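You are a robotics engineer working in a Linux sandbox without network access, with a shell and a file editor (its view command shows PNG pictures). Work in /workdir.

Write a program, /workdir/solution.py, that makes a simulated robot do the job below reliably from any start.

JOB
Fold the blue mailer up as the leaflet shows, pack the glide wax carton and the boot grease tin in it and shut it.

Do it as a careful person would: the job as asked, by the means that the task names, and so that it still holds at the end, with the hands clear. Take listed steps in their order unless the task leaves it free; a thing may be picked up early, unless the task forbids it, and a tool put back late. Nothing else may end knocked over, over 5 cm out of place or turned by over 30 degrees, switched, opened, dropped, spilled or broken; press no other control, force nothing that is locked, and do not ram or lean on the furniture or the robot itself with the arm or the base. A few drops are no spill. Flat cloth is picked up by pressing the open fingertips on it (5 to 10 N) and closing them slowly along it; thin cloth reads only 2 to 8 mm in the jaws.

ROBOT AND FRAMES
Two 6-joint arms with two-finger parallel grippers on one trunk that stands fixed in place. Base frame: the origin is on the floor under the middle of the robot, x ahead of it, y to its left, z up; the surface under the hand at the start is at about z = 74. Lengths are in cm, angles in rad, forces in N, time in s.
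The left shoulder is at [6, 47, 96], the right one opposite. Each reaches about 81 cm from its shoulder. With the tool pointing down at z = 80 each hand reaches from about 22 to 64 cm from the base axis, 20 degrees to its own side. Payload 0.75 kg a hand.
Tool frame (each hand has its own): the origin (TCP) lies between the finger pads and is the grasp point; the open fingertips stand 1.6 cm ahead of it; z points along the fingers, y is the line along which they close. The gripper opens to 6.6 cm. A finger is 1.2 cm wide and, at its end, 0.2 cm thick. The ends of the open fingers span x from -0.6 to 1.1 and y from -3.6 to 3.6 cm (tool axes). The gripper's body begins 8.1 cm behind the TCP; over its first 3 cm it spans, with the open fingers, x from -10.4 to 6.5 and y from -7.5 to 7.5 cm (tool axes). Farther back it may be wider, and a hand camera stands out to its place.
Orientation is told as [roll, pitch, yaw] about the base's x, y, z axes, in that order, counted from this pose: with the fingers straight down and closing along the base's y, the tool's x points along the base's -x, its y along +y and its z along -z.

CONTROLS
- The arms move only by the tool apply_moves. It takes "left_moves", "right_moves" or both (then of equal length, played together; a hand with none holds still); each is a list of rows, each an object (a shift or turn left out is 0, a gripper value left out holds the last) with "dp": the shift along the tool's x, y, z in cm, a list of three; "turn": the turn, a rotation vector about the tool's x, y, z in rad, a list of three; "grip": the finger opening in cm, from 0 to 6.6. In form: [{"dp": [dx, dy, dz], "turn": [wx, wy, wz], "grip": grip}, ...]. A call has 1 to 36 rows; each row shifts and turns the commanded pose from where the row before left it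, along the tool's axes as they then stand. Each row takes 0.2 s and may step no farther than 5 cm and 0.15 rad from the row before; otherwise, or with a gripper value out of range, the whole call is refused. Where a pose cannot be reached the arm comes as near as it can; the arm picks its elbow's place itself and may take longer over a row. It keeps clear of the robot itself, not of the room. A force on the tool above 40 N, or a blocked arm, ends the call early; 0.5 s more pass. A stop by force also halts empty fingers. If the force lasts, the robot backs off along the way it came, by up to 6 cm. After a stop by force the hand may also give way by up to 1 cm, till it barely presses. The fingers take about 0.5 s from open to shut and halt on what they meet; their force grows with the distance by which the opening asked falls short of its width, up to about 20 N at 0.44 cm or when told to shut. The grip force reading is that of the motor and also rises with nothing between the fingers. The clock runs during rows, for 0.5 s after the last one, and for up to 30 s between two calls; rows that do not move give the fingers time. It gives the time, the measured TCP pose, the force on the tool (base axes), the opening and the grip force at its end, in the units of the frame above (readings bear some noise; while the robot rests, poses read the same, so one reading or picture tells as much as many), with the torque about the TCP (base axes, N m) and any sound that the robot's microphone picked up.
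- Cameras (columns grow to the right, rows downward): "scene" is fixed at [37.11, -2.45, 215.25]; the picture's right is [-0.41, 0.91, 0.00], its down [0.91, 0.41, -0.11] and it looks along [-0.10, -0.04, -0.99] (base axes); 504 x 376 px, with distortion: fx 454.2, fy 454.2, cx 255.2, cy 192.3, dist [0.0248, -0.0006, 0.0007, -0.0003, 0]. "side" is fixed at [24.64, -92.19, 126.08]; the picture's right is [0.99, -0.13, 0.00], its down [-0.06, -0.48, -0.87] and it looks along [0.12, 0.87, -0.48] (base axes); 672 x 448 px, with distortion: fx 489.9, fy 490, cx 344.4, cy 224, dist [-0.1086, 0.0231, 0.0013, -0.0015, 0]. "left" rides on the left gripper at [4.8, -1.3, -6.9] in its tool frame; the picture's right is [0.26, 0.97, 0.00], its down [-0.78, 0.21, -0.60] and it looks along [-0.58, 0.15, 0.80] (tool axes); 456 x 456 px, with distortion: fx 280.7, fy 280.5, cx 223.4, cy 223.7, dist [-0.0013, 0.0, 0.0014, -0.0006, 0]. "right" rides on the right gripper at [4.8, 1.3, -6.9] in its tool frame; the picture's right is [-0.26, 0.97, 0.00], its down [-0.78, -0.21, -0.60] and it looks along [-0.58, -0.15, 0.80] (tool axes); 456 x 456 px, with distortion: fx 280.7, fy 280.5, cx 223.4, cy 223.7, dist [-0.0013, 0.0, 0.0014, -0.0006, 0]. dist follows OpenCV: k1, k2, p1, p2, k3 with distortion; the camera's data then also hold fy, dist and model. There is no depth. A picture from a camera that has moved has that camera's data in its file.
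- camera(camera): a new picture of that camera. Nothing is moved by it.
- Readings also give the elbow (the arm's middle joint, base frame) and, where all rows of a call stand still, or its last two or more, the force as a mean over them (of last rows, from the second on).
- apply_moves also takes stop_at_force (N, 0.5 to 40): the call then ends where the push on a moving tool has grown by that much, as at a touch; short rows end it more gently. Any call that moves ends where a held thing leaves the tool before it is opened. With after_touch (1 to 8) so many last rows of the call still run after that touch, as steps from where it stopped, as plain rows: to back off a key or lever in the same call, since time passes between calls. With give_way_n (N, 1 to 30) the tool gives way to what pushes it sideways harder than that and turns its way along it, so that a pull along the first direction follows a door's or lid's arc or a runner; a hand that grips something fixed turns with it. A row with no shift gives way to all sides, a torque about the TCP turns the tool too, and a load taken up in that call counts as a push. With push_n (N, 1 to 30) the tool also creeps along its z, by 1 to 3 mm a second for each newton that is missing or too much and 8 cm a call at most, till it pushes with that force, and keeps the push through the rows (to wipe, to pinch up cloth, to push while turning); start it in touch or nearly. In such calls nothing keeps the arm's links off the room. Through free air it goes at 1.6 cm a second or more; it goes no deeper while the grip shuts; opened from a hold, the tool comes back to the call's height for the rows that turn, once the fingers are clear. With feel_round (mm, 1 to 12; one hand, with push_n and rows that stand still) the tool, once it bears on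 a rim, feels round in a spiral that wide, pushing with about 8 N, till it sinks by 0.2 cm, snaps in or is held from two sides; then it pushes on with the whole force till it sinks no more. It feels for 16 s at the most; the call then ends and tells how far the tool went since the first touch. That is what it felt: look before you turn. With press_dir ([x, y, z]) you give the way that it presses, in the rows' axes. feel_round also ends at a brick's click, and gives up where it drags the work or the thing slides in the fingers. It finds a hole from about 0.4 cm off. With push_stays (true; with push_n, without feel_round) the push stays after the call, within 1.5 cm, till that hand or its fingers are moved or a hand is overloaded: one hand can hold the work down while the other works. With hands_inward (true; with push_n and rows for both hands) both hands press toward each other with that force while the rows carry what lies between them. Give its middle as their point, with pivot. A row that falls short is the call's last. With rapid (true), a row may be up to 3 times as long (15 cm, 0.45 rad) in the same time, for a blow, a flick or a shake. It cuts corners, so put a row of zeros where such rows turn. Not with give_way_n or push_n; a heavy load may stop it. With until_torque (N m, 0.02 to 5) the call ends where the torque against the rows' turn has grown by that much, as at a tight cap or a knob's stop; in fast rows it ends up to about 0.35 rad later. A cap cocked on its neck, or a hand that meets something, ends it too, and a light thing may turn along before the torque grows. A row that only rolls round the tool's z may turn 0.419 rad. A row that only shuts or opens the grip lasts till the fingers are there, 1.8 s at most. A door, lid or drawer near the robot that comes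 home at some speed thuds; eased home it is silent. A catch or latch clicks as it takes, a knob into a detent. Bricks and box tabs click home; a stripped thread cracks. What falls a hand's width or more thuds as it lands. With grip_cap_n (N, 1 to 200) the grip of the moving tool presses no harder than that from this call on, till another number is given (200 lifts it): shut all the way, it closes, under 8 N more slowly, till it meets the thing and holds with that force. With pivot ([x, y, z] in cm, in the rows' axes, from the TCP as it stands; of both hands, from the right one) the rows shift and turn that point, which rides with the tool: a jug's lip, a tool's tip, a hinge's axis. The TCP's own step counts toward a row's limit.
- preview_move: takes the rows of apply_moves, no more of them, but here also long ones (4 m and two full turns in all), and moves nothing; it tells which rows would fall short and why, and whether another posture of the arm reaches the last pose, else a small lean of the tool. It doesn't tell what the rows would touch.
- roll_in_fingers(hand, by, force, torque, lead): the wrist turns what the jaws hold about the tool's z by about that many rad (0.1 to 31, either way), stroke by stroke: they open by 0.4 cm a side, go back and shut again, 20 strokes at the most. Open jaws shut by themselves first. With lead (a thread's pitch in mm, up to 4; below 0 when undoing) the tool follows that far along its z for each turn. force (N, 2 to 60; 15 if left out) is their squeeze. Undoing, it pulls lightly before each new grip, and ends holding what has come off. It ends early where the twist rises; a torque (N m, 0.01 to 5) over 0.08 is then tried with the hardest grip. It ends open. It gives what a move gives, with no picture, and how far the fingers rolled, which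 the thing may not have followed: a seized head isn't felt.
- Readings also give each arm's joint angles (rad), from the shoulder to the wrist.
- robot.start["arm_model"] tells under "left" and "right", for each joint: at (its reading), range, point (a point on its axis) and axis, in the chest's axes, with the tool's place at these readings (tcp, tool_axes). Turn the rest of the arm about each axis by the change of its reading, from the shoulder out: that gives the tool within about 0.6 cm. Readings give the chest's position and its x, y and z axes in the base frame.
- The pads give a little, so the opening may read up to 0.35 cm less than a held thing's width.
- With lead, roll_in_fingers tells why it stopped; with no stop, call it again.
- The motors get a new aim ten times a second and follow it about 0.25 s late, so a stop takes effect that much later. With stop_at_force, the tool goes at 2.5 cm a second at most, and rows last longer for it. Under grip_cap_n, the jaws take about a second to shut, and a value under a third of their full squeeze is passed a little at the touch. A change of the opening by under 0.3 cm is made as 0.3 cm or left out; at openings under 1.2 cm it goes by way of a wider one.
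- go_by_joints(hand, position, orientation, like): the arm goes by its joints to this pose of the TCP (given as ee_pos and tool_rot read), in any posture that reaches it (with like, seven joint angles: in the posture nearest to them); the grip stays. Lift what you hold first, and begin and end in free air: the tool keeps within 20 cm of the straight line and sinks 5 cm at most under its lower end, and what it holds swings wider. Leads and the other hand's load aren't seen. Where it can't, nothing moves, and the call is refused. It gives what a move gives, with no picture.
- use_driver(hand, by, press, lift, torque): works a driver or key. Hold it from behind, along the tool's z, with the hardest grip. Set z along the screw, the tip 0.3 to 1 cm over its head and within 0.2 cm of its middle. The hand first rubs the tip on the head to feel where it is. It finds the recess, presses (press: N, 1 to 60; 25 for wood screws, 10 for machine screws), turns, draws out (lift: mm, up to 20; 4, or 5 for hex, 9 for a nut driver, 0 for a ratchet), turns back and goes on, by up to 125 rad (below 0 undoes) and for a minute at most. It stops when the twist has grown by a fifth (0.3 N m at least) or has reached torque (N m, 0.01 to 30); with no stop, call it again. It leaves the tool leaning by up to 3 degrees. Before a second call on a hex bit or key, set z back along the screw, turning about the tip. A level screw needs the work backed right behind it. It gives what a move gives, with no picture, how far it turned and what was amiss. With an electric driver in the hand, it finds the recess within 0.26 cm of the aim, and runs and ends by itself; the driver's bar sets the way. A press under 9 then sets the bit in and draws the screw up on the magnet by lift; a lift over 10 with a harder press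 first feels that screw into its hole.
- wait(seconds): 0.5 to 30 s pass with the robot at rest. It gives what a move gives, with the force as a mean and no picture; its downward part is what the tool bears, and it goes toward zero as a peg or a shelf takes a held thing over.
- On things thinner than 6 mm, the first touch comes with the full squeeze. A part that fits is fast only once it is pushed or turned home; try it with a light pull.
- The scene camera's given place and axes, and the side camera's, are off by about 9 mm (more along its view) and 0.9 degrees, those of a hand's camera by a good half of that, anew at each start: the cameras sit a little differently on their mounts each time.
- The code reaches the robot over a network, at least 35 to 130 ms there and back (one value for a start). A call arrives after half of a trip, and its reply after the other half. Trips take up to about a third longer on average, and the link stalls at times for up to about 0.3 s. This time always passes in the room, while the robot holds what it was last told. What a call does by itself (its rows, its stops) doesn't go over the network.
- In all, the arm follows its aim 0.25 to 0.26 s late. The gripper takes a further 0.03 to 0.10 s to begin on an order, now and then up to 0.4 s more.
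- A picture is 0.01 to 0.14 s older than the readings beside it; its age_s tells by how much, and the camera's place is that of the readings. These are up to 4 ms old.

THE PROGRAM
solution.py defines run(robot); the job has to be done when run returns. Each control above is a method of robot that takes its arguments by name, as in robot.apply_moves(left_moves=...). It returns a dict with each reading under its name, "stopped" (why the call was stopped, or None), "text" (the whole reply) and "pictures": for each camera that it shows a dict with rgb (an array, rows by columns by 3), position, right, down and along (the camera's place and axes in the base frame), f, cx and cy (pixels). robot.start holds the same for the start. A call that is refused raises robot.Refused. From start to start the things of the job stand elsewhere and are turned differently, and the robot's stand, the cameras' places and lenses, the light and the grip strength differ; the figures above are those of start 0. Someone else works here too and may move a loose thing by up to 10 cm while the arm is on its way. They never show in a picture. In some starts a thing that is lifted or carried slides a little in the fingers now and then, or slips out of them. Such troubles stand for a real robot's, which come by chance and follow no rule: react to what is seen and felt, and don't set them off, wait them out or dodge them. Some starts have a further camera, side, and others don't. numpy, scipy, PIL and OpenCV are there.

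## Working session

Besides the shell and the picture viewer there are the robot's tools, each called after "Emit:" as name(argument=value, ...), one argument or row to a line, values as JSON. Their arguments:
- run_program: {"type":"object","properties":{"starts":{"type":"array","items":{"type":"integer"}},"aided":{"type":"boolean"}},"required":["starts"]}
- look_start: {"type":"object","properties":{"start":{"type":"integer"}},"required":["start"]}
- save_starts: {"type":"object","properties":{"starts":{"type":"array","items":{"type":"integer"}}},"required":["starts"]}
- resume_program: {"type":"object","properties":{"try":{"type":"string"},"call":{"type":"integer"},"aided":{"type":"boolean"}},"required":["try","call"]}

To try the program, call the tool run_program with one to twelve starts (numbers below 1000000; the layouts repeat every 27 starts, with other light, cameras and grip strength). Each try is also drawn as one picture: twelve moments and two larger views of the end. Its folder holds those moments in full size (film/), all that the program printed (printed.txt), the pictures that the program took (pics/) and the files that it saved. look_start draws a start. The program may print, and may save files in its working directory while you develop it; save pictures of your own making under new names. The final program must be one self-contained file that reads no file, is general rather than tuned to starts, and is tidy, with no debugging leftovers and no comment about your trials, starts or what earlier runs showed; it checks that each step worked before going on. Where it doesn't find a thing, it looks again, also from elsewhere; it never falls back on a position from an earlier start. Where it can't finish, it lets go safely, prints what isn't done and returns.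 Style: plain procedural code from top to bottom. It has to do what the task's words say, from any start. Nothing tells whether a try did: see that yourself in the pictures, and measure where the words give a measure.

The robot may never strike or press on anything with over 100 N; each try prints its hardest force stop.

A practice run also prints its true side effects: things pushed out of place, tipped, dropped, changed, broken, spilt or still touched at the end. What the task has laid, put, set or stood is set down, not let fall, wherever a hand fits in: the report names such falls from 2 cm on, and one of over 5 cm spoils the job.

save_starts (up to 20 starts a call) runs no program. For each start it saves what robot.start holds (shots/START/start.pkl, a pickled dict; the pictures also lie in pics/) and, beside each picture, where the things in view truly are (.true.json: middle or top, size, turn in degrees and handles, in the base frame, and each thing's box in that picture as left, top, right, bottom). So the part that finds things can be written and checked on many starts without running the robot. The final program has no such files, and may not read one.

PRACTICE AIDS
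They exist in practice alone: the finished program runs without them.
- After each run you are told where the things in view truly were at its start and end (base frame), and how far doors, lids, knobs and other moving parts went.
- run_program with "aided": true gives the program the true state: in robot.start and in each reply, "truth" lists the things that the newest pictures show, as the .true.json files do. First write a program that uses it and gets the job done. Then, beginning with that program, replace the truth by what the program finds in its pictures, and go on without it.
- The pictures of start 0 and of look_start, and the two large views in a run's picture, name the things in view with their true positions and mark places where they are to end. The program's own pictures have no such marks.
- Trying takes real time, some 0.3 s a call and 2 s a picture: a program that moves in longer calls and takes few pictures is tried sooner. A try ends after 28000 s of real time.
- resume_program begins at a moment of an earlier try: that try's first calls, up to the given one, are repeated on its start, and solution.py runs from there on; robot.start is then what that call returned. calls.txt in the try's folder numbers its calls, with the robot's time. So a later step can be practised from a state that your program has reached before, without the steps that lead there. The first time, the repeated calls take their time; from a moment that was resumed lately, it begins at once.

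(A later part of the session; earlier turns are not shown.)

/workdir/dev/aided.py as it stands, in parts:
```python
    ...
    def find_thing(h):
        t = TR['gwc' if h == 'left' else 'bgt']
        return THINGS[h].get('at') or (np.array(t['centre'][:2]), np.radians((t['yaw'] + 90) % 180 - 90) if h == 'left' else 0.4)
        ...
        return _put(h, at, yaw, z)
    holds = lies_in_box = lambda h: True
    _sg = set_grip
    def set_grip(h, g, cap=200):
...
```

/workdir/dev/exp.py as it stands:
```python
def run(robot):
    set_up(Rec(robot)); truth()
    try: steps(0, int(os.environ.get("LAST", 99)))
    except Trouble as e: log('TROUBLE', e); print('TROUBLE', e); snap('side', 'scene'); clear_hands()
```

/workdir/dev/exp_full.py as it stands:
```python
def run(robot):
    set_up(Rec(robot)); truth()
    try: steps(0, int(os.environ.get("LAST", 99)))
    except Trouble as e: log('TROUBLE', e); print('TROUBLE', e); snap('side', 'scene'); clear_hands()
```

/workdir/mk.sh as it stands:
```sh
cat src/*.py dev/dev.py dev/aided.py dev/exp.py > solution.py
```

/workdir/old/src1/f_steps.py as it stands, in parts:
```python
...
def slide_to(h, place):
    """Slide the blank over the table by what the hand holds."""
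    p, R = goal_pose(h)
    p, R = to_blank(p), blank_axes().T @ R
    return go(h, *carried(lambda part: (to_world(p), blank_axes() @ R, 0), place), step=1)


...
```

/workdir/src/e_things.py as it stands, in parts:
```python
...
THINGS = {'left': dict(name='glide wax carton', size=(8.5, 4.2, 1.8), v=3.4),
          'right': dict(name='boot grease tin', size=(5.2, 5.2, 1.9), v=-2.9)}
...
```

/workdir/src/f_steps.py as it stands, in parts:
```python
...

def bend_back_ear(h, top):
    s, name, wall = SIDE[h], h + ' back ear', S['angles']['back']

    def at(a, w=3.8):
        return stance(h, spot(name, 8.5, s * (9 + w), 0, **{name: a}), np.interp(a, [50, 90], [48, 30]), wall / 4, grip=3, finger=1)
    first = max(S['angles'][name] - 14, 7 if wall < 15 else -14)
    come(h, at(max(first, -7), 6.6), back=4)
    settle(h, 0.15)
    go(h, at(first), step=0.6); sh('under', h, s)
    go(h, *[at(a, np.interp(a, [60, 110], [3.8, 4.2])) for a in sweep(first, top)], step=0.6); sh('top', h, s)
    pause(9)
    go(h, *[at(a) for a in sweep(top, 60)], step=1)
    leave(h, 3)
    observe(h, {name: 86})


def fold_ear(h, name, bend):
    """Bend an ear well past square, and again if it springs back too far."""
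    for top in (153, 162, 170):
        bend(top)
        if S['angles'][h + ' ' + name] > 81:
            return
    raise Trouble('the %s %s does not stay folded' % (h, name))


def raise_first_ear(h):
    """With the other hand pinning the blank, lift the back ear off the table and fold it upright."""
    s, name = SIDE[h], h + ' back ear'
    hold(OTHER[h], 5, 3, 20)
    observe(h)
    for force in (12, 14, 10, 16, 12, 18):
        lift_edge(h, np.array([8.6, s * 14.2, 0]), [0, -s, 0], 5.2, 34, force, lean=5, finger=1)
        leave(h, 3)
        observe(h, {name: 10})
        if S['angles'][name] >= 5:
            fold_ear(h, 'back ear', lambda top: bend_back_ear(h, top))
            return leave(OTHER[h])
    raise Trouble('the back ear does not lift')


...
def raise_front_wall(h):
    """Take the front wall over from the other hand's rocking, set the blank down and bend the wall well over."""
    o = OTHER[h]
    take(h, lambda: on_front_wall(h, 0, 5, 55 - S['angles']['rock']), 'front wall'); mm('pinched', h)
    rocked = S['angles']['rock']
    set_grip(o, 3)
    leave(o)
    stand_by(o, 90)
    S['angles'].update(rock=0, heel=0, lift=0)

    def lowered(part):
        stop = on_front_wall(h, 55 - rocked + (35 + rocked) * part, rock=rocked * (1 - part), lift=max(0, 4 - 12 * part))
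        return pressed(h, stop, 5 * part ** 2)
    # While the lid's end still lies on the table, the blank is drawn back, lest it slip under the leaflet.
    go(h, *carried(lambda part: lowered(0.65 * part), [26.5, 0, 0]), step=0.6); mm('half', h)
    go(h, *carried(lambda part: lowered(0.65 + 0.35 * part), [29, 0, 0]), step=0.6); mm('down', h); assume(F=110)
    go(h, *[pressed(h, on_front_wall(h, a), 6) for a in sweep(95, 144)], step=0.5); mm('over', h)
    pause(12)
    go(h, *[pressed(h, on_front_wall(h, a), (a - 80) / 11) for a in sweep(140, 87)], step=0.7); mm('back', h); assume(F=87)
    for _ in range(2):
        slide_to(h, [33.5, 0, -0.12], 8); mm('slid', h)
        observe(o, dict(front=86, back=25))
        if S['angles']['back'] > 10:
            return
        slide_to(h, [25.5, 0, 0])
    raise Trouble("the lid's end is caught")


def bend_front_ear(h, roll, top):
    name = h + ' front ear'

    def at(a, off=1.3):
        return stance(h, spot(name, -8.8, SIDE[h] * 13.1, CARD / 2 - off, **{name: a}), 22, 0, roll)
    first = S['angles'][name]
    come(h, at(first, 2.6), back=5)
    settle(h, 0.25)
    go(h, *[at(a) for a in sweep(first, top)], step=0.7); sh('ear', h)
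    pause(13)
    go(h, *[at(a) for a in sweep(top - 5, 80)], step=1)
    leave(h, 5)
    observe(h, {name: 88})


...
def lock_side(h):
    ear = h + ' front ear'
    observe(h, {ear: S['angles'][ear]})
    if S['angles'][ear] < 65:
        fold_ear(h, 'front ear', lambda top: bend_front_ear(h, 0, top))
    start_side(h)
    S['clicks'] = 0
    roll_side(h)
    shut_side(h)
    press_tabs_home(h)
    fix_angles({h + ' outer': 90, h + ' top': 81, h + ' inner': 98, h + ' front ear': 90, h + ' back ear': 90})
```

```bash
cd /workdir && python3 - <<'EOF'
import re
p='/workdir/src/f_steps.py'; s=open(p).read()
s=s.replace("def bend_front_ear(h, roll, top):","def bend_front_ear(h, top):").replace("**{name: a}), 22, 0, roll)","**{name: a}), 22)")
s=s.replace("        bend(top)\n","        bend(h, top)\n")
s=s.replace("lambda top: bend_front_ear(h, 0, top)","bend_front_ear").replace("lambda top: bend_back_ear(h, top)","bend_back_ear")
s=s.replace("slide_to(h, [33.5, 0, -0.12], 8)","slide_to(h, [34.3, 0, -0.12], 8)")
open(p,'w').write(s)
p='/workdir/src/h_run.py'; s=open(p).read()
s=re.sub(r"lambda top: bend_front_ear\('\w+', 0, top\)","bend_front_ear",s); s=re.sub(r"lambda top: bend_back_ear\('\w+', top\)","bend_back_ear",s)
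open(p,'w').write(s)
p='/workdir/dev/aided.py'; s=open(p).read()
s=s.replace("    holds = lies_in_box = lambda h: True\n","""    holds = lambda h: True
    _lies = lies_in_box
    def lies_in_box(h):
        global look, sample, project
        old = look, sample, project; look = lambda h: dict(card=0, bright=5.0); project = lambda *a: 0; sample = lambda *a: np.ones(99)
        try: return _lies(h)
        finally: look, sample, project = old
    _draw = draw_near
    def draw_near(h, at, by, force):
        yaw = find_thing(h)[1]; THINGS[h]['at'] = _draw(h, at, by, force), yaw
        return THINGS[h]['at'][0]
""")
open(p,'w').write(s)
EOF
./mk.sh; python3 dev/fake.py start 26 | cut -c1-110; python3 dev/fake.py start 6 v | sed -n 1,22p | cut -c1-110
```

```text
0 == get_ready
2 SAVED get_ready t 0
2 == clear_table
60 SAVED clear_table t 0
60 == raise_walls
96 SAVED ear t 0
133   near lrail/left back ear=-1.0 lrail/back=-1.0 lrail/lid=0.3
135   near lrail/left back ear=-0.5 lrail/back=-0.5 lrail/lid=-0.0
139 SAVED raise_walls t 0
139 == fold_ears
142   near h:d405/rail=0.2
144   near h:d405/rail=0.4
150   near h:d405/cam=-0.1
151   near h:d405/cam=0.2
152   near h:d405/cam=0.5
177 SAVED lbe t 0
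210 SAVED fold_ears t 0
210 == lock_sides
230   near rrail/right inner=0.6
251 SAVED right t 0
277   near lrail/left inner=0.6
299   near lcam/left wing=0.6
305 SAVED lock_sides t 0
305 == pack_things
311   near ld405/plate=0.4
312   near ld405/plate=0.6
345 SAVED pack_things t 0
345 == fold_lid
367   near lrail/flap=0.5
390   near rrail/flap=0.5
413 SAVED fold_lid t 0
413 == shut_mailer
417   near lrail/flap=-0.3 lrail/plate=0.5
428 SAVED shut_mailer t 0

dry run ok
0 == get_ready
2 SAVED get_ready t 0
2 == clear_table
6 reached [43.37,17.92,1.58] e [-0,0,-0] F [0,-1,0] 0 M[28.4,-14.1],30  
7 drawn [40.01,22.76,1.58] e [-0,0,0] F [0,-1,0] 0 M[28.4,-14.1],30  
13 picked [40.27,22.37,0.6] e [-0,-0,-0] F [0,-1,0] 0.5 M[28.4,-14.1],30  
18 down [41.31,28.14,0.4] e [-0,-0,-0] F [0,-1,0] 0 M[28.4,-14.1],30  
27 picked [-7.6,-30.14,0.6] e [-0,0,-0] F [0,0,0] 0.5 M[28.4,-14.1],30  
31 down [-1.55,-33.66,0.4] e [-0,-0,-0] F [0,0,0] 0 M[28.4,-14.1],30  
53 dragged [-0.3,-20.71,0.15] e [-0,-0,0.5] F [0,0,0] 0 M[28.4,-14.1],30  
53 dragged [3.74,13.6,0.15] e [-0,0,0.8] F [0,-1,0] 0 M[28.4,-14.1],30  
54 lag [0.03,-20.51,0.15] e [-0,-0,0.5] F [0,0,0] 0 M[28.4,-14.1],30  
54 lag [4.03,13,0.15] e [-0,0,0.8] F [0,-1,0] 0 M[28.4,-14.1],30  
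55 lag [0.03,-20.51,0.15] e [-0,-0,0.5] F [0,0,0] 0 M[28.4,-14.1],30  
55 lag [4.03,13,0.15] e [-0,0,0.8] F [0,-1,0] 0 M[28.4,-14.1],30  
61 SAVED clear_table t 0
61 == raise_walls
79 ease [8.63,-14.8,0.15] e [-0,-0,0.1] F [0,0,0] 6.6 M[28.4,-14.1],30  
80 up [8.63,-13.91,3.01] e [-0,-0,0] F [0,0,0] 6.6 M[28.4,-14.1],30  
89 under [8.53,-12.79,0.46] e [-0,0,0] F [0,0,0] 3 M[28.4,-14.1],30  
90 top [8.53,-5.33,2.19] e [-0,-0,-0] F [0,0,0] 3 M[28.4,-14.1],30  
97 SAVED ear t 0
```

```bash
cd /workdir && for c in "6 20" "5.3 22" "5.3 26" "5.4 28"; do set -- $c; sed -i -E "s/\(6 if roll > 0 else [0-9.]+\)/(6 if roll > 0 else $1)/; s/12 if roll > 0 else [0-9]+,/12 if roll > 0 else $2,/" src/f_steps.py; ./mk.sh; echo "v=$1 lean=$2"; FING=1 LAST=4 python3 dev/fake.py start 26 | sed -n '/== fold_ears/,$p' | grep -E "h:|right front ear|rrail|rd405|rcam" | cut -c1-120 | sed -n 1,14p; done
```

```text
v=6 lean=20
142   near rf+/right front ear=-0.5 rf-/right front ear=-0.5 h:d405/rail=0.2
144   near h:d405/rail=0.4
150   near h:d405/cam=0.2
151   near rf+/front=-0.2 rf-/front=-0.1 h:d405/cam=0.3
152   near rf+/front=-0.4 rf-/front=-0.1 rf+/right front ear=0.1
206   near rf+/front=-0.4 rf-/front=0.1 rf+/right front ear=0.1
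207   near rf+/right front ear=0.1
208   near rf+/right front ear=0.1
209   near rf+/right front ear=0.3
v=5.3 lean=22
142   near rf+/right front ear=-0.5 rf-/right front ear=-0.5 h:d405/rail=0.2
144   near h:d405/rail=0.4
150   near h:d405/cam=-0.1
151   near rf+/front=-0.2 rf-/front=-0.1 h:d405/cam=0.2
152   near rf+/front=-0.4 rf-/front=-0.1 h:d405/cam=0.5
206   near rf+/front=-0.4 rf-/front=0.1 rf+/right front ear=0.6
207   near rf+/right front ear=0.6
208   near rf+/right front ear=0.6
v=5.3 lean=26
142   near rf+/right front ear=-0.5 rf-/right front ear=-0.5 h:d405/rail=0.2
144   near h:d405/rail=0.4
150   near h:d405/cam=0.4
151   near rf+/front=-0.2 rf-/front=-0.1 h:d405/cam=0.4
152   near rf+/front=-0.4 rf-/front=-0.1 rf+/right front ear=0.4
206   near rf+/front=-0.4 rf-/front=0.1 rf+/right front ear=0.4
207   near rf+/right front ear=0.4
208   near rf+/right front ear=0.4
v=5.4 lean=28
142   near rf+/right front ear=-0.5 rf-/right front ear=-0.5 h:d405/rail=0.2
144   near h:d405/rail=0.4
152   near rf+/front=-0.4 rf-/front=-0.1 rf+/right front ear=0.2
206   near rf+/front=-0.4 rf-/front=0.1 rf+/right front ear=0.2
207   near rf+/right front ear=0.2
208   near rf+/right front ear=0.2
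209   near rf+/right front ear=0.5
```

```bash
cd /workdir && sed -i -E "s/\(6 if roll > 0 else [0-9.]+\)/(6 if roll > 0 else 5)/; s/12 if roll > 0 else [0-9]+,/12 if roll > 0 else 26,/" src/f_steps.py; ./mk.sh; FING=1 LAST=4 python3 dev/fake.py start 26 | sed -n '/== fold_ears/,$p' | grep -E "h:|right front ear|wrist|TROUB" | cut -c1-120 | sed -n 1,14p; for k in 0 1 2 3 4 5 6 7 8 9 10 11 12 13 14 15 16 17 18 19 20 21 22 23 24 25 26; do (LAST=2 python3 dev/fake.py start $k v | grep -E "near|wrist|TROUB|reached|Error" | cut -c1-70 | tr '\n' ';' | sed "s/^/$k: /"; echo) & done 2>&1 | grep . ; wait
```

```text
142   near rf+/right front ear=-0.5 rf-/right front ear=-0.5 h:d405/rail=0.2
144   near h:d405/rail=0.4
150   near h:d405/cam=0.1
151   near rf+/front=-0.2 rf-/front=-0.1 h:d405/cam=0.1
152   near rf+/front=-0.4 rf-/front=-0.1 h:d405/cam=0.5
206   near rf+/front=-0.4 rf-/front=0.0 rf+/right front ear=0.6
207   near rf+/right front ear=0.6
208   near rf+/right front ear=0.6
4: 31   near lcam/plate=0.6;32   near lcam/plate=0.4;33   near lcam/plate=0.4;34   near lcam/plate=0.4;35   near lcam/plate=0.4;43   near lcam/plate=0.1;45   near lcam/plate=0.4;
26: 6 reached [17.95,20.44,1.58] e [-0,-0,0] F [-1,-1,0] 0 M[34.9,-2.9],-2;
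6: 6 reached [43.37,17.92,1.58] e [-0,0,-0] F [0,-1,0] 0 M[28.4,-14.1],30;
```

```bash
cd /workdir && sed -i -E "s/\(6 if roll > 0 else [0-9.]+\)/(6 if roll > 0 else 5.2)/" src/f_steps.py; cp dev/exp_full.py dev/exp.py; ./mk.sh; python3 dev/fake.py start 2 | tail -3; cp -r src old/src_060
```

```text
422 SAVED shut_mailer t 0

dry run ok
```

Emit:
run_program(
  starts=[80,56,87,71,77,81,82,85,89,100,105,99],
  aided=true,
)

```text
start 80: the program ran to its end; ended at 1375 s after 709 calls; force stops 0; side effects: none; picture: runs/060_start80/film.png
truly, at the start (base frame, cm): blue mailer middle [34.9, -2.9, 74.1], turned -92.0 degrees; glide wax carton middle [53.9, 16.7, 74.9], turned -14.0 degrees; blue mailer inside top [35.3, -2.9, 74.3], turned -92.0 degrees; boot grease tin middle [40.4, -35.0, 74.9], turned 9.0 degrees; blue mailer right inner wall middle [34.3, -22.3, 74.1], turned to 0.0 degrees (shut 90.0, open 0.0); blue mailer right back ear middle [43.2, -14.7, 74.1], turned to 0.0 degrees (shut 90.0, open 0.0); blue mailer right wall top middle [34.4, -18.9, 74.1], turned to 0.0 degrees (shut 90.0, open 0.0); blue mailer right lid wing middle [52.0, -14.0, 74.1], turned to 0.0 degrees (shut 90.0, open 0.0); blue mailer right outer wall middle [34.5, -15.4, 74.1], turned to -0.0 degrees (shut 90.0, open 0.0); blue mailer right front ear middle [25.9, -14.2, 74.1], turned to -0.0 degrees (shut 90.0, open 0.0); blue mailer back wall middle [43.7, -3.2, 74.1], turned to -0.0 degrees (shut 90.0, open 0.0); blue mailer lid middle [52.3, -3.5, 74.1], turned to -0.0 degrees (shut 90.0, open 0.0); blue mailer tuck flap middle [60.6, -3.7, 74.1], turned to -0.0 degrees (shut 90.0, open 0.0); blue mailer front wall middle [26.1, -2.7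, 74.1], turned to 0.0 degrees (shut 90.0, open 0.0); blue mailer left lid wing middle [52.7, 7.1, 74.1], turned to 0.0 degrees (shut 90.0, open 0.0); blue mailer left back ear middle [43.9, 8.3, 74.1], turned to 0.0 degrees (shut 90.0, open 0.0)
truly, at the end (base frame, cm): blue mailer middle [32.5, 1.6, 74.1], turned -85.0 degrees; glide wax carton middle [32.1, 5.0, 75.2], turned 5.0 degrees; blue mailer inside top [32.9, 1.6, 74.3], turned -85.0 degrees; boot grease tin middle [33.1, -1.1, 75.2], turned 67.0 degrees; blue mailer left wall top middle [31.7, 10.5, 80.5], turned to 81.5 degrees (shut 90.0, open 0.0); blue mailer left outer wall middle [31.7, 10.9, 77.3], turned to 89.6 degrees (shut 90.0, open 0.0); blue mailer left back ear middle [34.8, 10.8, 77.1], turned to 89.5 degrees (shut 90.0, open 0.0); blue mailer left inner wall middle [31.7, 10.2, 77.5], turned to 97.7 degrees (shut 90.0, open 0.0); blue mailer right wall top middle [33.3, -7.4, 80.5], turned to 85.3 degrees (shut 90.0, open 0.0); blue mailer left front ear middle [28.5, 10.3, 77.2], turned to 89.5 degrees (shut 90.0, open 0.0); blue mailer left lid wing middle [31.9, 9.2, 78.0], turned to 103.2 degrees (shut 90.0, open 0.0); blue mailer right outer wall middle [33.3, -7.8, 77.3], turned to 89.6 degrees (shut 90.0, open 0.0); blue mailer right front ear middle [30.1, -7.7, 77.2], turned to 89.5 degrees (shut 90.0, open 0.0); blue mailer right inner wall middle [33.2, -7.0, 77.4], turned to 94.1 degrees (shut 90.0, open 0.0); blue mailer right back ear middle [36.3, -7.2, 77.1], turned to 89.5 degrees (shut 90.0, open 0.0); blue mailer right lid wing middle [33.2, -6.1, 78.0], turned to 103.2 degrees (shut 90.0, open 0.0)
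truly, parts that move: blue mailer right inner wall turns from 90 (shut) to 0 (open) degrees: 0 at the start, -0.8 to 99.5 on the way, 94.1 at the end; blue mailer right back ear turns from 90 (shut) to 0 (open) degrees: 0 at the start, 0 to 151.4 on the way, 89.5 at the end; blue mailer right wall top turns from 90 (shut) to 0 (open) degrees: 0 at the start, -0.3 to 98 on the way, 85.3 at the end; blue mailer right lid wing turns from 90 (shut) to 0 (open) degrees: 0 at the start, -0.5 to 172 on the way, 103.2 at the end; blue mailer right outer wall turns from 90 (shut) to 0 (open) degrees: -0 at the start, -0 to 90.4 on the way, 89.6 at the end; blue mailer right front ear turns from 90 (shut) to 0 (open) degrees: -0 at the start, -13.5 to 147.9 on the way, 89.5 at the end; blue mailer back wall turns from 90 (shut) to 0 (open) degrees: -0 at the start, -0 to 91.2 on the way, 91.2 at the end; blue mailer lid turns from 90 (shut) to 0 (open) degrees: -0 at the start, -1.2 to 91.3 on the way, 91.2 at the end

start 56: the program ran to its end; ended at 1441 s after 701 calls; force stops 0; side effects: none; picture: runs/060_start56/film.png
truly, at the start (base frame, cm): blue mailer middle [34.1, 10.9, 74.1], turned -52.0 degrees; glide wax carton middle [34.7, 43.2, 74.9], turned 89.0 degrees; blue mailer inside top [34.4, 11.2, 74.3], turned -52.0 degrees; boot grease tin middle [52.0, -23.3, 74.9], turned -71.0 degrees; blue mailer right front ear middle [34.5, -3.5, 74.1], turned to -0.0 degrees (shut 90.0, open 0.0); blue mailer left lid wing middle [41.3, 30.0, 74.1], turned to 0.0 degrees (shut 90.0, open 0.0); blue mailer right outer wall middle [41.9, 1.1, 74.1], turned to -0.0 degrees (shut 90.0, open 0.0); blue mailer right wall top middle [44.0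, -1.6, 74.1], turned to 0.0 degrees (shut 90.0, open 0.0); blue mailer right inner wall middle [46.2, -4.3, 74.1], turned to 0.0 degrees (shut 90.0, open 0.0); blue mailer left back ear middle [33.8, 25.3, 74.1], turned to 0.0 degrees (shut 90.0, open 0.0); blue mailer front wall middle [27.2, 5.5, 74.1], turned to 0.0 degrees (shut 90.0, open 0.0); blue mailer lid middle [47.8, 21.8, 74.1], turned to -0.0 degrees (shut 90.0, open 0.0); blue mailer tuck flap middle [54.3, 26.9, 74.1], turned to -0.0 degrees (shut 90.0, open 0.0); blue mailer right back ear middle [48.0, 7.3, 74.1], turned to 0.0 degrees (shut 90.0, open 0.0); blue mailer left inner wall middle [22.0, 26.2, 74.1], turned to 0.0 degrees (shut 90.0, open 0.0); blue mailer left wall top middle [24.2, 23.5, 74.1], turned to 0.0 degrees (shut 90.0, open 0.0)
truly, at the end (base frame, cm): blue mailer middle [32.4, 1.2, 74.1], turned -85.0 degrees; glide wax carton middle [32.6, 4.7, 75.2], turned 7.0 degrees; blue mailer inside top [32.8, 1.2, 74.3], turned -85.0 degrees; boot grease tin middle [33.1, -1.7, 75.2], turned -46.0 degrees; blue mailer left wall top middle [31.6, 10.1, 80.5], turned to 82.5 degrees (shut 90.0, open 0.0); blue mailer left outer wall middle [31.5, 10.5, 77.3], turned to 89.6 degrees (shut 90.0, open 0.0); blue mailer left back ear middle [34.6, 10.4, 77.1], turned to 89.5 degrees (shut 90.0, open 0.0); blue mailer left inner wall middle [31.6, 9.8, 77.4], turned to 96.8 degrees (shut 90.0, open 0.0); blue mailer right wall top middle [33.3, -7.8, 80.5], turned to 84.7 degrees (shut 90.0, open 0.0); blue mailer left front ear middle [28.4, 9.8, 77.2], turned to 89.5 degrees (shut 90.0, open 0.0); blue mailer left lid wing middle [31.8, 8.8, 78.0], turned to 103.2 degrees (shut 90.0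, open 0.0); blue mailer right outer wall middle [33.3, -8.2, 77.3], turned to 89.6 degrees (shut 90.0, open 0.0); blue mailer right front ear middle [30.1, -8.1, 77.2], turned to 89.5 degrees (shut 90.0, open 0.0); blue mailer right inner wall middle [33.2, -7.4, 77.4], turned to 94.7 degrees (shut 90.0, open 0.0); blue mailer right back ear middle [36.3, -7.5, 77.1], turned to 89.5 degrees (shut 90.0, open 0.0); blue mailer right lid wing middle [33.2, -6.5, 78.0], turned to 103.2 degrees (shut 90.0, open 0.0)
truly, parts that move: blue mailer right front ear turns from 90 (shut) to 0 (open) degrees: -0 at the start, -11.9 to 148.7 on the way, 89.5 at the end; blue mailer left lid wing turns from 90 (shut) to 0 (open) degrees: 0 at the start, 0 to 172 on the way, 103.2 at the end; blue mailer right outer wall turns from 90 (shut) to 0 (open) degrees: -0 at the start, -0.1 to 90.4 on the way, 89.6 at the end; blue mailer right wall top turns from 90 (shut) to 0 (open) degrees: 0 at the start, -0.1 to 99.3 on the way, 84.7 at the end; blue mailer right inner wall turns from 90 (shut) to 0 (open) degrees: 0 at the start, 0 to 107.1 on the way, 94.7 at the end; blue mailer left back ear turns from 90 (shut) to 0 (open) degrees: 0 at the start, 0 to 161 on the way, 89.5 at the end; blue mailer front wall turns from 90 (shut) to 0 (open) degrees: 0 at the start, 0 to 142.1 on the way, 89.1 at the end; blue mailer lid turns from 90 (shut) to 0 (open) degrees: -0 at the start, -1.2 to 91.5 on the way, 91.5 at the end

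start 87: the program ran to its end; ended at 1456 s after 738 calls; force stops 0; side effects: none; picture: runs/060_start87/film.png
truly, at the start (base frame, cm): blue mailer middle [28.4, -14.1, 74.1], turned -60.0 degrees; glide wax carton middle [57.3, 23.0, 74.9], turned 116.0 degrees; blue mailer inside top [28.8, -13.9, 74.3], turned -60.0 degrees; boot grease tin middle [37.0, -44.0, 74.9], turned 176.0 degrees; blue mailer left lid wing middle [38.2, 3.8, 74.1], turned to 0.0 degrees (shut 90.0, open 0.0); blue mailer left back ear middle [30.1, 0.2, 74.1], turned to 0.0 degrees (shut 90.0, open 0.0); blue mailer lid middle [43.5, -5.3, 74.1], turned to -0.0 degrees (shut 90.0, open 0.0); blue mailer back wall middle [36.0, -9.6, 74.1], turned to -0.0 degrees (shut 90.0, open 0.0); blue mailer right inner wall middle [38.2, -30.8, 74.1], turned to 0.0 degrees (shut 90.0, open 0.0); blue mailer left outer wall middle [22.1, -3.3, 74.1], turned to -0.0 degrees (shut 90.0, open 0.0); blue mailer right wall top middle [36.5, -27.9, 74.1], turned to 0.0 degrees (shut 90.0, open 0.0); blue mailer left wall top middle [20.3, -0.3, 74.1], turned to 0.0 degrees (shut 90.0, open 0.0); blue mailer tuck flap middle [50.6, -1.1, 74.1], turned to -0.0 degrees (shut 90.0, open 0.0); blue mailer left inner wall middle [18.6, 2.7, 74.1], turned to 0.0 degrees (shut 90.0, open 0.0); blue mailer right outer wall middle [34.7, -24.9, 74.1], turned to -0.0 degrees (shut 90.0, open 0.0); blue mailer right front ear middle [26.7, -28.4, 74.1], turned to -0.0 degrees (shut 90.0, open 0.0)
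truly, at the end (base frame, cm): blue mailer middle [34.5, 0.4, 74.1], turned -87.0 degrees; glide wax carton middle [34.7, 3.9, 75.2], turned 5.0 degrees; blue mailer inside top [34.9, 0.4, 74.3], turned -87.0 degrees; boot grease tin middle [34.8, -2.4, 75.2], turned -116.0 degrees; blue mailer left wall top middle [34.0, 9.4, 80.5], turned to 83.1 degrees (shut 90.0, open 0.0); blue mailer right wall top middle [35.0, -8.6, 80.5], turned to 84.0 degrees (shut 90.0, open 0.0); blue mailer left outer wall middle [33.9, 9.7, 77.3], turned to 89.6 degrees (shut 90.0, open 0.0); blue mailer left back ear middle [37.1, 9.6, 77.1], turned to 89.5 degrees (shut 90.0, open 0.0); blue mailer left inner wall middle [34.0, 9.0, 77.4], turned to 96.2 degrees (shut 90.0, open 0.0); blue mailer right outer wall middle [35.0, -8.9, 77.3], turned to 89.6 degrees (shut 90.0, open 0.0); blue mailer left lid wing middle [34.2, 8.1, 78.0], turned to 103.2 degrees (shut 90.0, open 0.0); blue mailer right front ear middle [31.8, -8.8, 77.2], turned to 89.5 degrees (shut 90.0, open 0.0); blue mailer right inner wall middle [35.0, -8.2, 77.4], turned to 95.3 degrees (shut 90.0, open 0.0); blue mailer right back ear middle [38.1, -8.4, 77.1], turned to 89.5 degrees (shut 90.0, open 0.0); blue mailer right lid wing middle [35.0, -7.3, 78.0], turned to 103.2 degrees (shut 90.0, open 0.0); blue mailer lid middle [34.5, 0.4, 80.2], turned to 91.4 degrees (shut 90.0, open 0.0)
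truly, parts that move: blue mailer left lid wing turns from 90 (shut) to 0 (open) degrees: 0 at the start, -0.2 to 172 on the way, 103.2 at the end; blue mailer left back ear turns from 90 (shut) to 0 (open) degrees: 0 at the start, 0 to 153.6 on the way, 89.5 at the end; blue mailer lid turns from 90 (shut) to 0 (open) degrees: -0 at the start, -1.8 to 91.4 on the way, 91.4 at the end; blue mailer back wall turns from 90 (shut) to 0 (open) degrees: -0 at the start, -0 to 91.2 on the way, 91 at the end; blue mailer right inner wall turns from 90 (shut) to 0 (open) degrees: 0 at the start, 0 to 99.3 on the way, 95.3 at the end; blue mailer left outer wall turns from 90 (shut) to 0 (open) degrees: -0 at the start, -0.1 to 90.4 on the way, 89.6 at the end; blue mailer right wall top turns from 90 (shut) to 0 (open) degrees: 0 at the start, 0 to 99.2 on the way, 84 at the end; blue mailer left wall top turns from 90 (shut) to 0 (open) degrees: 0 at the start, -0.3 to 98.8 on the way, 83.1 at the end

start 71: the program ran to its end; ended at 1354 s after 699 calls; force stops 0; side effects: none; picture: runs/060_start71/film.png
truly, at the start (base frame, cm): blue mailer middle [32.4, -7.9, 74.1], turned -86.0 degrees; glide wax carton middle [40.5, 38.9, 74.9], turned 82.0 degrees; blue mailer inside top [32.8, -7.9, 74.3], turned -86.0 degrees; boot grease tin middle [29.6, -38.1, 74.9], turned 33.0 degrees; blue mailer right outer wall middle [33.2, -20.4, 74.1], turned to -0.0 degrees (shut 90.0, open 0.0); blue mailer right wall top middle [33.4, -23.9, 74.1], turned to 0.0 degrees (shut 90.0, open 0.0); blue mailer right back ear middle [41.8, -18.9, 74.1], turned to 0.0 degrees (shut 90.0, open 0.0); blue mailer right inner wall middle [33.7, -27.3,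 74.1], turned to 0.0 degrees (shut 90.0, open 0.0); blue mailer right front ear middle [24.5, -20.0, 74.1], turned to -0.0 degrees (shut 90.0, open 0.0); blue mailer back wall middle [41.2, -7.4, 74.1], turned to -0.0 degrees (shut 90.0, open 0.0); blue mailer right lid wing middle [50.5, -17.3, 74.1], turned to 0.0 degrees (shut 90.0, open 0.0); blue mailer front wall middle [23.7, -8.5, 74.1], turned to 0.0 degrees (shut 90.0, open 0.0); blue mailer lid middle [49.8, -6.8, 74.1], turned to -0.0 degrees (shut 90.0, open 0.0); blue mailer left wall top middle [31.4, 8.0, 74.1], turned to 0.0 degrees (shut 90.0, open 0.0); blue mailer left outer wall middle [31.6, 4.5, 74.1], turned to -0.0 degrees (shut 90.0, open 0.0); blue mailer left inner wall middle [31.2, 11.4, 74.1], turned to 0.0 degrees (shut 90.0, open 0.0)
truly, at the end (base frame, cm): blue mailer middle [36.0, 0.7, 74.1], turned -87.0 degrees; glide wax carton middle [35.8, 4.3, 75.2], turned 4.0 degrees; blue mailer inside top [36.4, 0.7, 74.3], turned -87.0 degrees; boot grease tin middle [36.6, -2.1, 75.2], turned 96.0 degrees; blue mailer left wall top middle [35.5, 9.7, 80.5], turned to 82.7 degrees (shut 90.0, open 0.0); blue mailer right wall top middle [36.4, -8.3, 80.5], turned to 86.1 degrees (shut 90.0, open 0.0); blue mailer left outer wall middle [35.5, 10.1, 77.3], turned to 89.6 degrees (shut 90.0, open 0.0); blue mailer left front ear middle [32.4, 9.6, 77.2], turned to 89.5 degrees (shut 90.0, open 0.0); blue mailer left inner wall middle [35.5, 9.3, 77.4], turned to 96.6 degrees (shut 90.0, open 0.0); blue mailer left back ear middle [38.6, 9.9, 77.1], turned to 89.5 degrees (shut 90.0, open 0.0); blue mailer left lid wing middle [35.7, 8.4, 78.0], turned to 103.2 degrees (shut 90.0,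 open 0.0); blue mailer right outer wall middle [36.4, -8.6, 77.3], turned to 89.6 degrees (shut 90.0, open 0.0); blue mailer right front ear middle [33.2, -8.4, 77.2], turned to 89.5 degrees (shut 90.0, open 0.0); blue mailer right inner wall middle [36.4, -7.9, 77.4], turned to 93.3 degrees (shut 90.0, open 0.0); blue mailer right back ear middle [39.5, -8.1, 77.1], turned to 89.5 degrees (shut 90.0, open 0.0); blue mailer right lid wing middle [36.4, -6.9, 78.0], turned to 103.2 degrees (shut 90.0, open 0.0)
truly, parts that move: blue mailer right outer wall turns from 90 (shut) to 0 (open) degrees: -0 at the start, -0.1 to 90.4 on the way, 89.6 at the end; blue mailer right wall top turns from 90 (shut) to 0 (open) degrees: 0 at the start, 0 to 99.4 on the way, 86.1 at the end; blue mailer right back ear turns from 90 (shut) to 0 (open) degrees: 0 at the start, 0 to 151.7 on the way, 89.5 at the end; blue mailer right inner wall turns from 90 (shut) to 0 (open) degrees: 0 at the start, 0 to 98.8 on the way, 93.3 at the end; blue mailer right front ear turns from 90 (shut) to 0 (open) degrees: -0 at the start, -11.7 to 145.2 on the way, 89.5 at the end; blue mailer back wall turns from 90 (shut) to 0 (open) degrees: -0 at the start, -0 to 91.1 on the way, 90.9 at the end; blue mailer right lid wing turns from 90 (shut) to 0 (open) degrees: 0 at the start, 0 to 172 on the way, 103.2 at the end; blue mailer front wall turns from 90 (shut) to 0 (open) degrees: 0 at the start, 0 to 142 on the way, 89.5 at the end

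start 77: the program ran to its end; ended at 1452 s after 730 calls; force stops 0; side effects: none; picture: runs/060_start77/film.png
truly, at the start (base frame, cm): blue mailer middle [28.0, -7.3, 74.1], turned -96.0 degrees; glide wax carton middle [36.5, 24.9, 74.9], turned 140.0 degrees; blue mailer inside top [28.4, -7.3, 74.3], turned -96.0 degrees; boot grease tin middle [31.6, -35.9, 74.9], turned -38.0 degrees; blue mailer left back ear middle [37.7, 3.3, 74.1], turned to 0.0 degrees (shut 90.0, open 0.0); blue mailer left outer wall middle [29.2, 5.2, 74.1], turned to -0.0 degrees (shut 90.0, open 0.0); blue mailer left wall top middle [29.5, 8.6, 74.1], turned to 0.0 degrees (shut 90.0, open 0.0); blue mailer left inner wall middle [29.9, 12.1, 74.1], turned to 0.0 degrees (shut 90.0, open 0.0); blue mailer right lid wing middle [44.4, -19.4, 74.1], turned to 0.0 degrees (shut 90.0, open 0.0); blue mailer left lid wing middle [46.4, 1.5, 74.1], turned to 0.0 degrees (shut 90.0, open 0.0); blue mailer right back ear middle [35.5, -19.5, 74.1], turned to 0.0 degrees (shut 90.0, open 0.0); blue mailer back wall middle [36.8, -8.1, 74.1], turned to -0.0 degrees (shut 90.0, open 0.0); blue mailer left front ear middle [20.5, 5.0, 74.1], turned to -0.0 degrees (shut 90.0, open 0.0); blue mailer lid middle [45.4, -9.0, 74.1], turned to -0.0 degrees (shut 90.0, open 0.0); blue mailer right inner wall middle [26.1, -26.6, 74.1], turned to 0.0 degrees (shut 90.0, open 0.0); blue mailer right wall top middle [26.5, -23.2, 74.1], turned to 0.0 degrees (shut 90.0, open 0.0)
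truly, at the end (base frame, cm): blue mailer middle [34.7, 0.4, 74.1], turned -87.0 degrees; glide wax carton middle [34.6, 4.2, 75.2], turned 3.0 degrees; blue mailer inside top [35.1, 0.4, 74.3], turned -87.0 degrees; boot grease tin middle [34.7, -2.0, 75.2], turned 7.0 degrees; blue mailer left wall top middle [34.2, 9.4, 80.5], turned to 81.7 degrees (shut 90.0, open 0.0); blue mailer left outer wall middle [34.2, 9.7, 77.3], turned to 89.6 degrees (shut 90.0, open 0.0); blue mailer right wall top middle [35.1, -8.6, 80.5], turned to 84.3 degrees (shut 90.0, open 0.0); blue mailer left inner wall middle [34.2, 9.0, 77.5], turned to 97.6 degrees (shut 90.0, open 0.0); blue mailer left back ear middle [37.3, 9.6, 77.1], turned to 89.5 degrees (shut 90.0, open 0.0); blue mailer left front ear middle [31.0, 9.2, 77.2], turned to 89.5 degrees (shut 90.0, open 0.0); blue mailer left lid wing middle [34.4, 8.1, 78.0], turned to 103.2 degrees (shut 90.0, open 0.0); blue mailer right outer wall middle [35.1, -8.9, 77.3], turned to 89.6 degrees (shut 90.0, open 0.0); blue mailer right front ear middle [32.0, -8.8, 77.2], turned to 89.5 degrees (shut 90.0, open 0.0); blue mailer right inner wall middle [35.1, -8.2, 77.4], turned to 95.1 degrees (shut 90.0, open 0.0); blue mailer right back ear middle [38.2, -8.4, 77.1], turned to 89.5 degrees (shut 90.0, open 0.0); blue mailer right lid wing middle [35.2, -7.2, 78.0], turned to 103.2 degrees (shut 90.0, open 0.0)
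truly, parts that move: blue mailer left back ear turns from 90 (shut) to 0 (open) degrees: 0 at the start, 0 to 152.7 on the way, 89.5 at the end; blue mailer left outer wall turns from 90 (shut) to 0 (open) degrees: -0 at the start, -0.2 to 90.4 on the way, 89.6 at the end; blue mailer left wall top turns from 90 (shut) to 0 (open) degrees: 0 at the start, -0.1 to 99.6 on the way, 81.7 at the end; blue mailer left inner wall turns from 90 (shut) to 0 (open) degrees: 0 at the start, 0 to 100 on the way, 97.6 at the end; blue mailer right lid wing turns from 90 (shut) to 0 (open) degrees: 0 at the start, 0 to 172 on the way, 103.2 at the end; blue mailer left lid wing turns from 90 (shut) to 0 (open) degrees: 0 at the start, 0 to 172 on the way, 103.2 at the end; blue mailer right back ear turns from 90 (shut) to 0 (open) degrees: 0 at the start, 0 to 152.3 on the way, 89.5 at the end; blue mailer back wall turns from 90 (shut) to 0 (open) degrees: -0 at the start, -0 to 91.2 on the way, 91 at the end

start 81: the program ran to its end; ended at 1379 s after 697 calls; force stops 0; side effects: none; picture: runs/060_start81/film.png
truly, at the start (base frame, cm): blue mailer middle [32.4, -14.9, 74.1], turned -85.0 degrees; glide wax carton middle [29.8, 22.1, 74.9], turned -142.0 degrees; blue mailer inside top [32.8, -14.8, 74.3], turned -85.0 degrees; boot grease tin middle [33.0, -44.3, 74.9], turned -34.0 degrees; blue mailer right inner wall middle [34.1, -34.2, 74.1], turned to 0.0 degrees (shut 90.0, open 0.0); blue mailer right wall top middle [33.8, -30.8, 74.1], turned to 0.0 degrees (shut 90.0, open 0.0); blue mailer left wall top middle [31.1, 1.1, 74.1], turned to 0.0 degrees (shut 90.0, open 0.0); blue mailer left inner wall middle [30.8, 4.5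, 74.1], turned to 0.0 degrees (shut 90.0, open 0.0); blue mailer left outer wall middle [31.4, -2.4, 74.1], turned to -0.0 degrees (shut 90.0, open 0.0); blue mailer left back ear middle [40.1, -2.7, 74.1], turned to 0.0 degrees (shut 90.0, open 0.0); blue mailer right outer wall middle [33.5, -27.3, 74.1], turned to -0.0 degrees (shut 90.0, open 0.0); blue mailer right back ear middle [42.1, -25.6, 74.1], turned to 0.0 degrees (shut 90.0, open 0.0); blue mailer left front ear middle [22.8, -4.2, 74.1], turned to -0.0 degrees (shut 90.0, open 0.0); blue mailer right front ear middle [24.8, -27.1, 74.1], turned to -0.0 degrees (shut 90.0, open 0.0); blue mailer left lid wing middle [48.9, -2.9, 74.1], turned to 0.0 degrees (shut 90.0, open 0.0); blue mailer back wall middle [41.2, -14.1, 74.1], turned to -0.0 degrees (shut 90.0, open 0.0)
truly, at the end (base frame, cm): blue mailer middle [34.4, 1.6, 74.1], turned -87.0 degrees; glide wax carton middle [34.5, 5.2, 75.2], turned -176.0 degrees; blue mailer inside top [34.8, 1.6, 74.3], turned -87.0 degrees; boot grease tin middle [34.8, -1.1, 75.2], turned 32.0 degrees; blue mailer left wall top middle [33.8, 10.6, 80.5], turned to 82.2 degrees (shut 90.0, open 0.0); blue mailer left outer wall middle [33.8, 10.9, 77.3], turned to 89.6 degrees (shut 90.0, open 0.0); blue mailer left inner wall middle [33.8, 10.2, 77.4], turned to 97.1 degrees (shut 90.0, open 0.0); blue mailer left back ear middle [36.9, 10.8, 77.1], turned to 89.5 degrees (shut 90.0, open 0.0); blue mailer left front ear middle [30.6, 10.4, 77.2], turned to 89.5 degrees (shut 90.0, open 0.0); blue mailer left lid wing middle [34.0, 9.3, 78.0], turned to 103.2 degrees (shut 90.0, open 0.0); blue mailer right wall top middle [34.9, -7.4, 80.5], turned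 to 85.7 degrees (shut 90.0, open 0.0); blue mailer right outer wall middle [34.9, -7.7, 77.3], turned to 89.6 degrees (shut 90.0, open 0.0); blue mailer right front ear middle [31.7, -7.6, 77.2], turned to 89.5 degrees (shut 90.0, open 0.0); blue mailer right inner wall middle [34.9, -7.0, 77.4], turned to 93.6 degrees (shut 90.0, open 0.0); blue mailer right back ear middle [38.0, -7.2, 77.1], turned to 89.5 degrees (shut 90.0, open 0.0); blue mailer right lid wing middle [34.9, -6.0, 78.0], turned to 103.2 degrees (shut 90.0, open 0.0)
truly, parts that move: blue mailer right inner wall turns from 90 (shut) to 0 (open) degrees: 0 at the start, 0 to 99.4 on the way, 93.6 at the end; blue mailer right wall top turns from 90 (shut) to 0 (open) degrees: 0 at the start, -0.1 to 99 on the way, 85.7 at the end; blue mailer left wall top turns from 90 (shut) to 0 (open) degrees: 0 at the start, 0 to 99.4 on the way, 82.2 at the end; blue mailer left inner wall turns from 90 (shut) to 0 (open) degrees: 0 at the start, 0 to 107.9 on the way, 97.1 at the end; blue mailer left outer wall turns from 90 (shut) to 0 (open) degrees: -0 at the start, -0 to 90.4 on the way, 89.6 at the end; blue mailer left back ear turns from 90 (shut) to 0 (open) degrees: 0 at the start, 0 to 151.9 on the way, 89.5 at the end; blue mailer right outer wall turns from 90 (shut) to 0 (open) degrees: -0 at the start, -0 to 90.5 on the way, 89.6 at the end; blue mailer right back ear turns from 90 (shut) to 0 (open) degrees: 0 at the start, 0 to 156.2 on the way, 89.5 at the end

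start 82: the program ran to its end; ended at 1360 s after 703 calls; force stops 0; side effects: none; picture: runs/060_start82/film.png
truly, at the start (base frame, cm): blue mailer middle [28.4, 2.2, 74.1], turned -80.0 degrees; glide wax carton middle [54.6, 26.4, 74.9], turned 37.0 degrees; blue mailer inside top [28.8, 2.3, 74.3], turned -80.0 degrees; boot grease tin middle [40.0, -29.0, 74.9], turned -120.0 degrees; blue mailer right wall top middle [31.1, -13.6, 74.1], turned to 0.0 degrees (shut 90.0, open 0.0); blue mailer right inner wall middle [31.6, -17.0, 74.1], turned to 0.0 degrees (shut 90.0, open 0.0); blue mailer right outer wall middle [30.5, -10.1, 74.1], turned to -0.0 degrees (shut 90.0, open 0.0); blue mailer right back ear middle [38.9, -7.7, 74.1], turned to 0.0 degrees (shut 90.0, open 0.0); blue mailer right front ear middle [21.8, -10.6, 74.1], turned to -0.0 degrees (shut 90.0, open 0.0); blue mailer right lid wing middle [47.4, -5.3, 74.1], turned to 0.0 degrees (shut 90.0, open 0.0); blue mailer back wall middle [37.1, 3.6, 74.1], turned to -0.0 degrees (shut 90.0, open 0.0); blue mailer front wall middle [19.8, 0.7, 74.1], turned to 0.0 degrees (shut 90.0, open 0.0); blue mailer lid middle [45.6, 5.1, 74.1], turned to -0.0 degrees (shut 90.0, open 0.0); blue mailer left back ear middle [35.1, 15.0, 74.1], turned to 0.0 degrees (shut 90.0, open 0.0); blue mailer left outer wall middle [26.3, 14.5, 74.1], turned to -0.0 degrees (shut 90.0, open 0.0); blue mailer tuck flap middle [53.8, 6.4, 74.1], turned to -0.0 degrees (shut 90.0, open 0.0)
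truly, at the end (base frame, cm): blue mailer middle [34.3, 0.8, 74.1], turned -85.0 degrees; glide wax carton middle [34.3, 4.3, 75.2], turned 5.0 degrees; blue mailer inside top [34.7, 0.8, 74.3], turned -85.0 degrees; boot grease tin middle [34.6, -2.1, 75.2], turned -53.0 degrees; blue mailer left wall top middle [33.4, 9.8, 80.5], turned to 82.0 degrees (shut 90.0, open 0.0); blue mailer right wall top middle [35.1, -8.2, 80.5], turned to 85.9 degrees (shut 90.0, open 0.0); blue mailer left outer wall middle [33.4, 10.1, 77.3], turned to 89.6 degrees (shut 90.0, open 0.0); blue mailer left back ear middle [36.5, 10.0, 77.1], turned to 89.5 degrees (shut 90.0, open 0.0); blue mailer left inner wall middle [33.5, 9.4, 77.4], turned to 97.2 degrees (shut 90.0, open 0.0); blue mailer left front ear middle [30.3, 9.5, 77.2], turned to 89.5 degrees (shut 90.0, open 0.0); blue mailer left lid wing middle [33.7, 8.4, 78.0], turned to 103.2 degrees (shut 90.0, open 0.0); blue mailer right outer wall middle [35.1, -8.5, 77.3], turned to 89.6 degrees (shut 90.0, open 0.0); blue mailer right front ear middle [31.9, -8.5, 77.2], turned to 89.5 degrees (shut 90.0, open 0.0); blue mailer right inner wall middle [35.0, -7.8, 77.4], turned to 93.4 degrees (shut 90.0, open 0.0); blue mailer right back ear middle [38.1, -7.9, 77.1], turned to 89.5 degrees (shut 90.0, open 0.0); blue mailer right lid wing middle [35.0, -6.9, 78.0], turned to 103.3 degrees (shut 90.0, open 0.0)
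truly, parts that move: blue mailer right wall top turns from 90 (shut) to 0 (open) degrees: 0 at the start, 0 to 97.6 on the way, 85.9 at the end; blue mailer right inner wall turns from 90 (shut) to 0 (open) degrees: 0 at the start, 0 to 110.6 on the way, 93.4 at the end; blue mailer right outer wall turns from 90 (shut) to 0 (open) degrees: -0 at the start, -0.6 to 90.4 on the way, 89.6 at the end; blue mailer right back ear turns from 90 (shut) to 0 (open) degrees: 0 at the start, 0 to 151.4 on the way, 89.5 at the end; blue mailer right front ear turns from 90 (shut) to 0 (open) degrees: -0 at the start, -17.3 to 150.3 on the way, 89.5 at the end; blue mailer right lid wing turns from 90 (shut) to 0 (open) degrees: 0 at the start, -2.6 to 172 on the way, 103.3 at the end; blue mailer back wall turns from 90 (shut) to 0 (open) degrees: -0 at the start, -0 to 92.1 on the way, 91.2 at the end; blue mailer front wall turns from 90 (shut) to 0 (open) degrees: 0 at the start, 0 to 144.2 on the way, 89.2 at the end

start 85: the program ran to its end; ended at 606 s after 322 calls; force stops 0; side effects: none; picture: runs/060_start85/film.png
truly, at the start (base frame, cm): blue mailer middle [28.8, -8.7, 74.1], turned -66.0 degrees; glide wax carton middle [42.4, 24.0, 74.9], turned 115.0 degrees; blue mailer inside top [29.2, -8.5, 74.3], turned -66.0 degrees; boot grease tin middle [39.6, -47.5, 74.9], turned 108.0 degrees; blue mailer right inner wall middle [36.6, -26.4, 74.1], turned to 0.0 degrees (shut 90.0, open 0.0); blue mailer right wall top middle [35.3, -23.3, 74.1], turned to 0.0 degrees (shut 90.0, open 0.0); blue mailer right outer wall middle [33.8, -20.1, 74.1], turned to -0.0 degrees (shut 90.0, open 0.0); blue mailer right front ear middle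 [25.5, -22.7, 74.1], turned to -0.0 degrees (shut 90.0, open 0.0); blue mailer right back ear middle [41.4, -15.7, 74.1], turned to 0.0 degrees (shut 90.0, open 0.0); blue mailer left back ear middle [32.1, 5.3, 74.1], turned to 0.0 degrees (shut 90.0, open 0.0); blue mailer left outer wall middle [23.7, 2.8, 74.1], turned to -0.0 degrees (shut 90.0, open 0.0); blue mailer left wall top middle [22.3, 5.9, 74.1], turned to 0.0 degrees (shut 90.0, open 0.0); blue mailer left inner wall middle [20.9, 9.1, 74.1], turned to 0.0 degrees (shut 90.0, open 0.0); blue mailer left lid wing middle [40.5, 8.0, 74.1], turned to 0.0 degrees (shut 90.0, open 0.0); blue mailer right lid wing middle [49.0, -11.2, 74.1], turned to 0.0 degrees (shut 90.0, open 0.0); blue mailer back wall middle [36.8, -5.1, 74.1], turned to -0.0 degrees (shut 90.0, open 0.0)
truly, at the end (base frame, cm): blue mailer middle [32.6, -2.4, 76.5], turned -96.0 degrees; glide wax carton middle [46.9, 31.4, 74.9], turned 18.0 degrees; blue mailer inside top [33.0, -2.5, 76.5], turned -96.0 degrees; boot grease tin middle [44.6, -47.0, 74.9], turned 131.0 degrees; blue mailer left back ear middle [41.7, 5.8, 76.7], turned to 86.3 degrees (shut 90.0, open 0.0); blue mailer left lid wing middle [50.6, 6.1, 74.3], turned to 1.2 degrees (shut 90.0, open 0.0); blue mailer left front ear middle [31.6, 6.8, 81.1], turned to 88.4 degrees (shut 90.0, open 0.0); blue mailer left outer wall middle [34.0, 10.0, 76.5], turned to -0.0 degrees (shut 90.0, open 0.0); blue mailer left wall top middle [34.4, 13.5, 76.5], turned to 0.3 degrees (shut 90.0, open 0.0); blue mailer left inner wall middle [34.8, 16.9, 76.5], turned to 0.2 degrees (shut 90.0, open 0.0); blue mailer back wall middle [40.8, -3.4, 74.2], turned to 24.5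 degrees (shut 90.0, open 0.0); blue mailer lid middle [49.4, -4.3, 74.2], turned to -1.1 degrees (shut 90.0, open 0.0); blue mailer right inner wall middle [30.4, -21.7, 76.5], turned to 0.0 degrees (shut 90.0, open 0.0); blue mailer front wall middle [28.2, -1.9, 81.8], turned to 80.1 degrees (shut 90.0, open 0.0); blue mailer tuck flap middle [57.6, -5.3, 74.2], turned to 0.5 degrees (shut 90.0, open 0.0); blue mailer right wall top middle [30.8, -18.3, 76.5], turned to -0.0 degrees (shut 90.0, open 0.0)
truly, parts that move: blue mailer right inner wall turns from 90 (shut) to 0 (open) degrees: 0 at the start, 0 to 0 on the way, 0 at the end; blue mailer right wall top turns from 90 (shut) to 0 (open) degrees: 0 at the start, 0 to 0 on the way, -0 at the end; blue mailer right outer wall turns from 90 (shut) to 0 (open) degrees: -0 at the start, -0 to 0.7 on the way, 0.4 at the end; blue mailer right front ear turns from 90 (shut) to 0 (open) degrees: -0 at the start, -13.4 to 142.9 on the way, 68.7 at the end; blue mailer right back ear turns from 90 (shut) to 0 (open) degrees: 0 at the start, 0 to 151.1 on the way, 86.1 at the end; blue mailer left back ear turns from 90 (shut) to 0 (open) degrees: 0 at the start, 0 to 152.4 on the way, 86.3 at the end; blue mailer left outer wall turns from 90 (shut) to 0 (open) degrees: -0 at the start, -0 to 2.2 on the way, -0 at the end; blue mailer left wall top turns from 90 (shut) to 0 (open) degrees: 0 at the start, 0 to 0.4 on the way, 0.3 at the end
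TROUBLE the left hand cannot reach [44.5  7.1 84.9]
The left hand is not clear: the left hand cannot reach [46.9  8.6 93.1].

start 89: the program ran to its end; ended at 1355 s after 673 calls; force stops 1, the hardest at 40 N; side effects: none; picture: runs/060_start89/film.png
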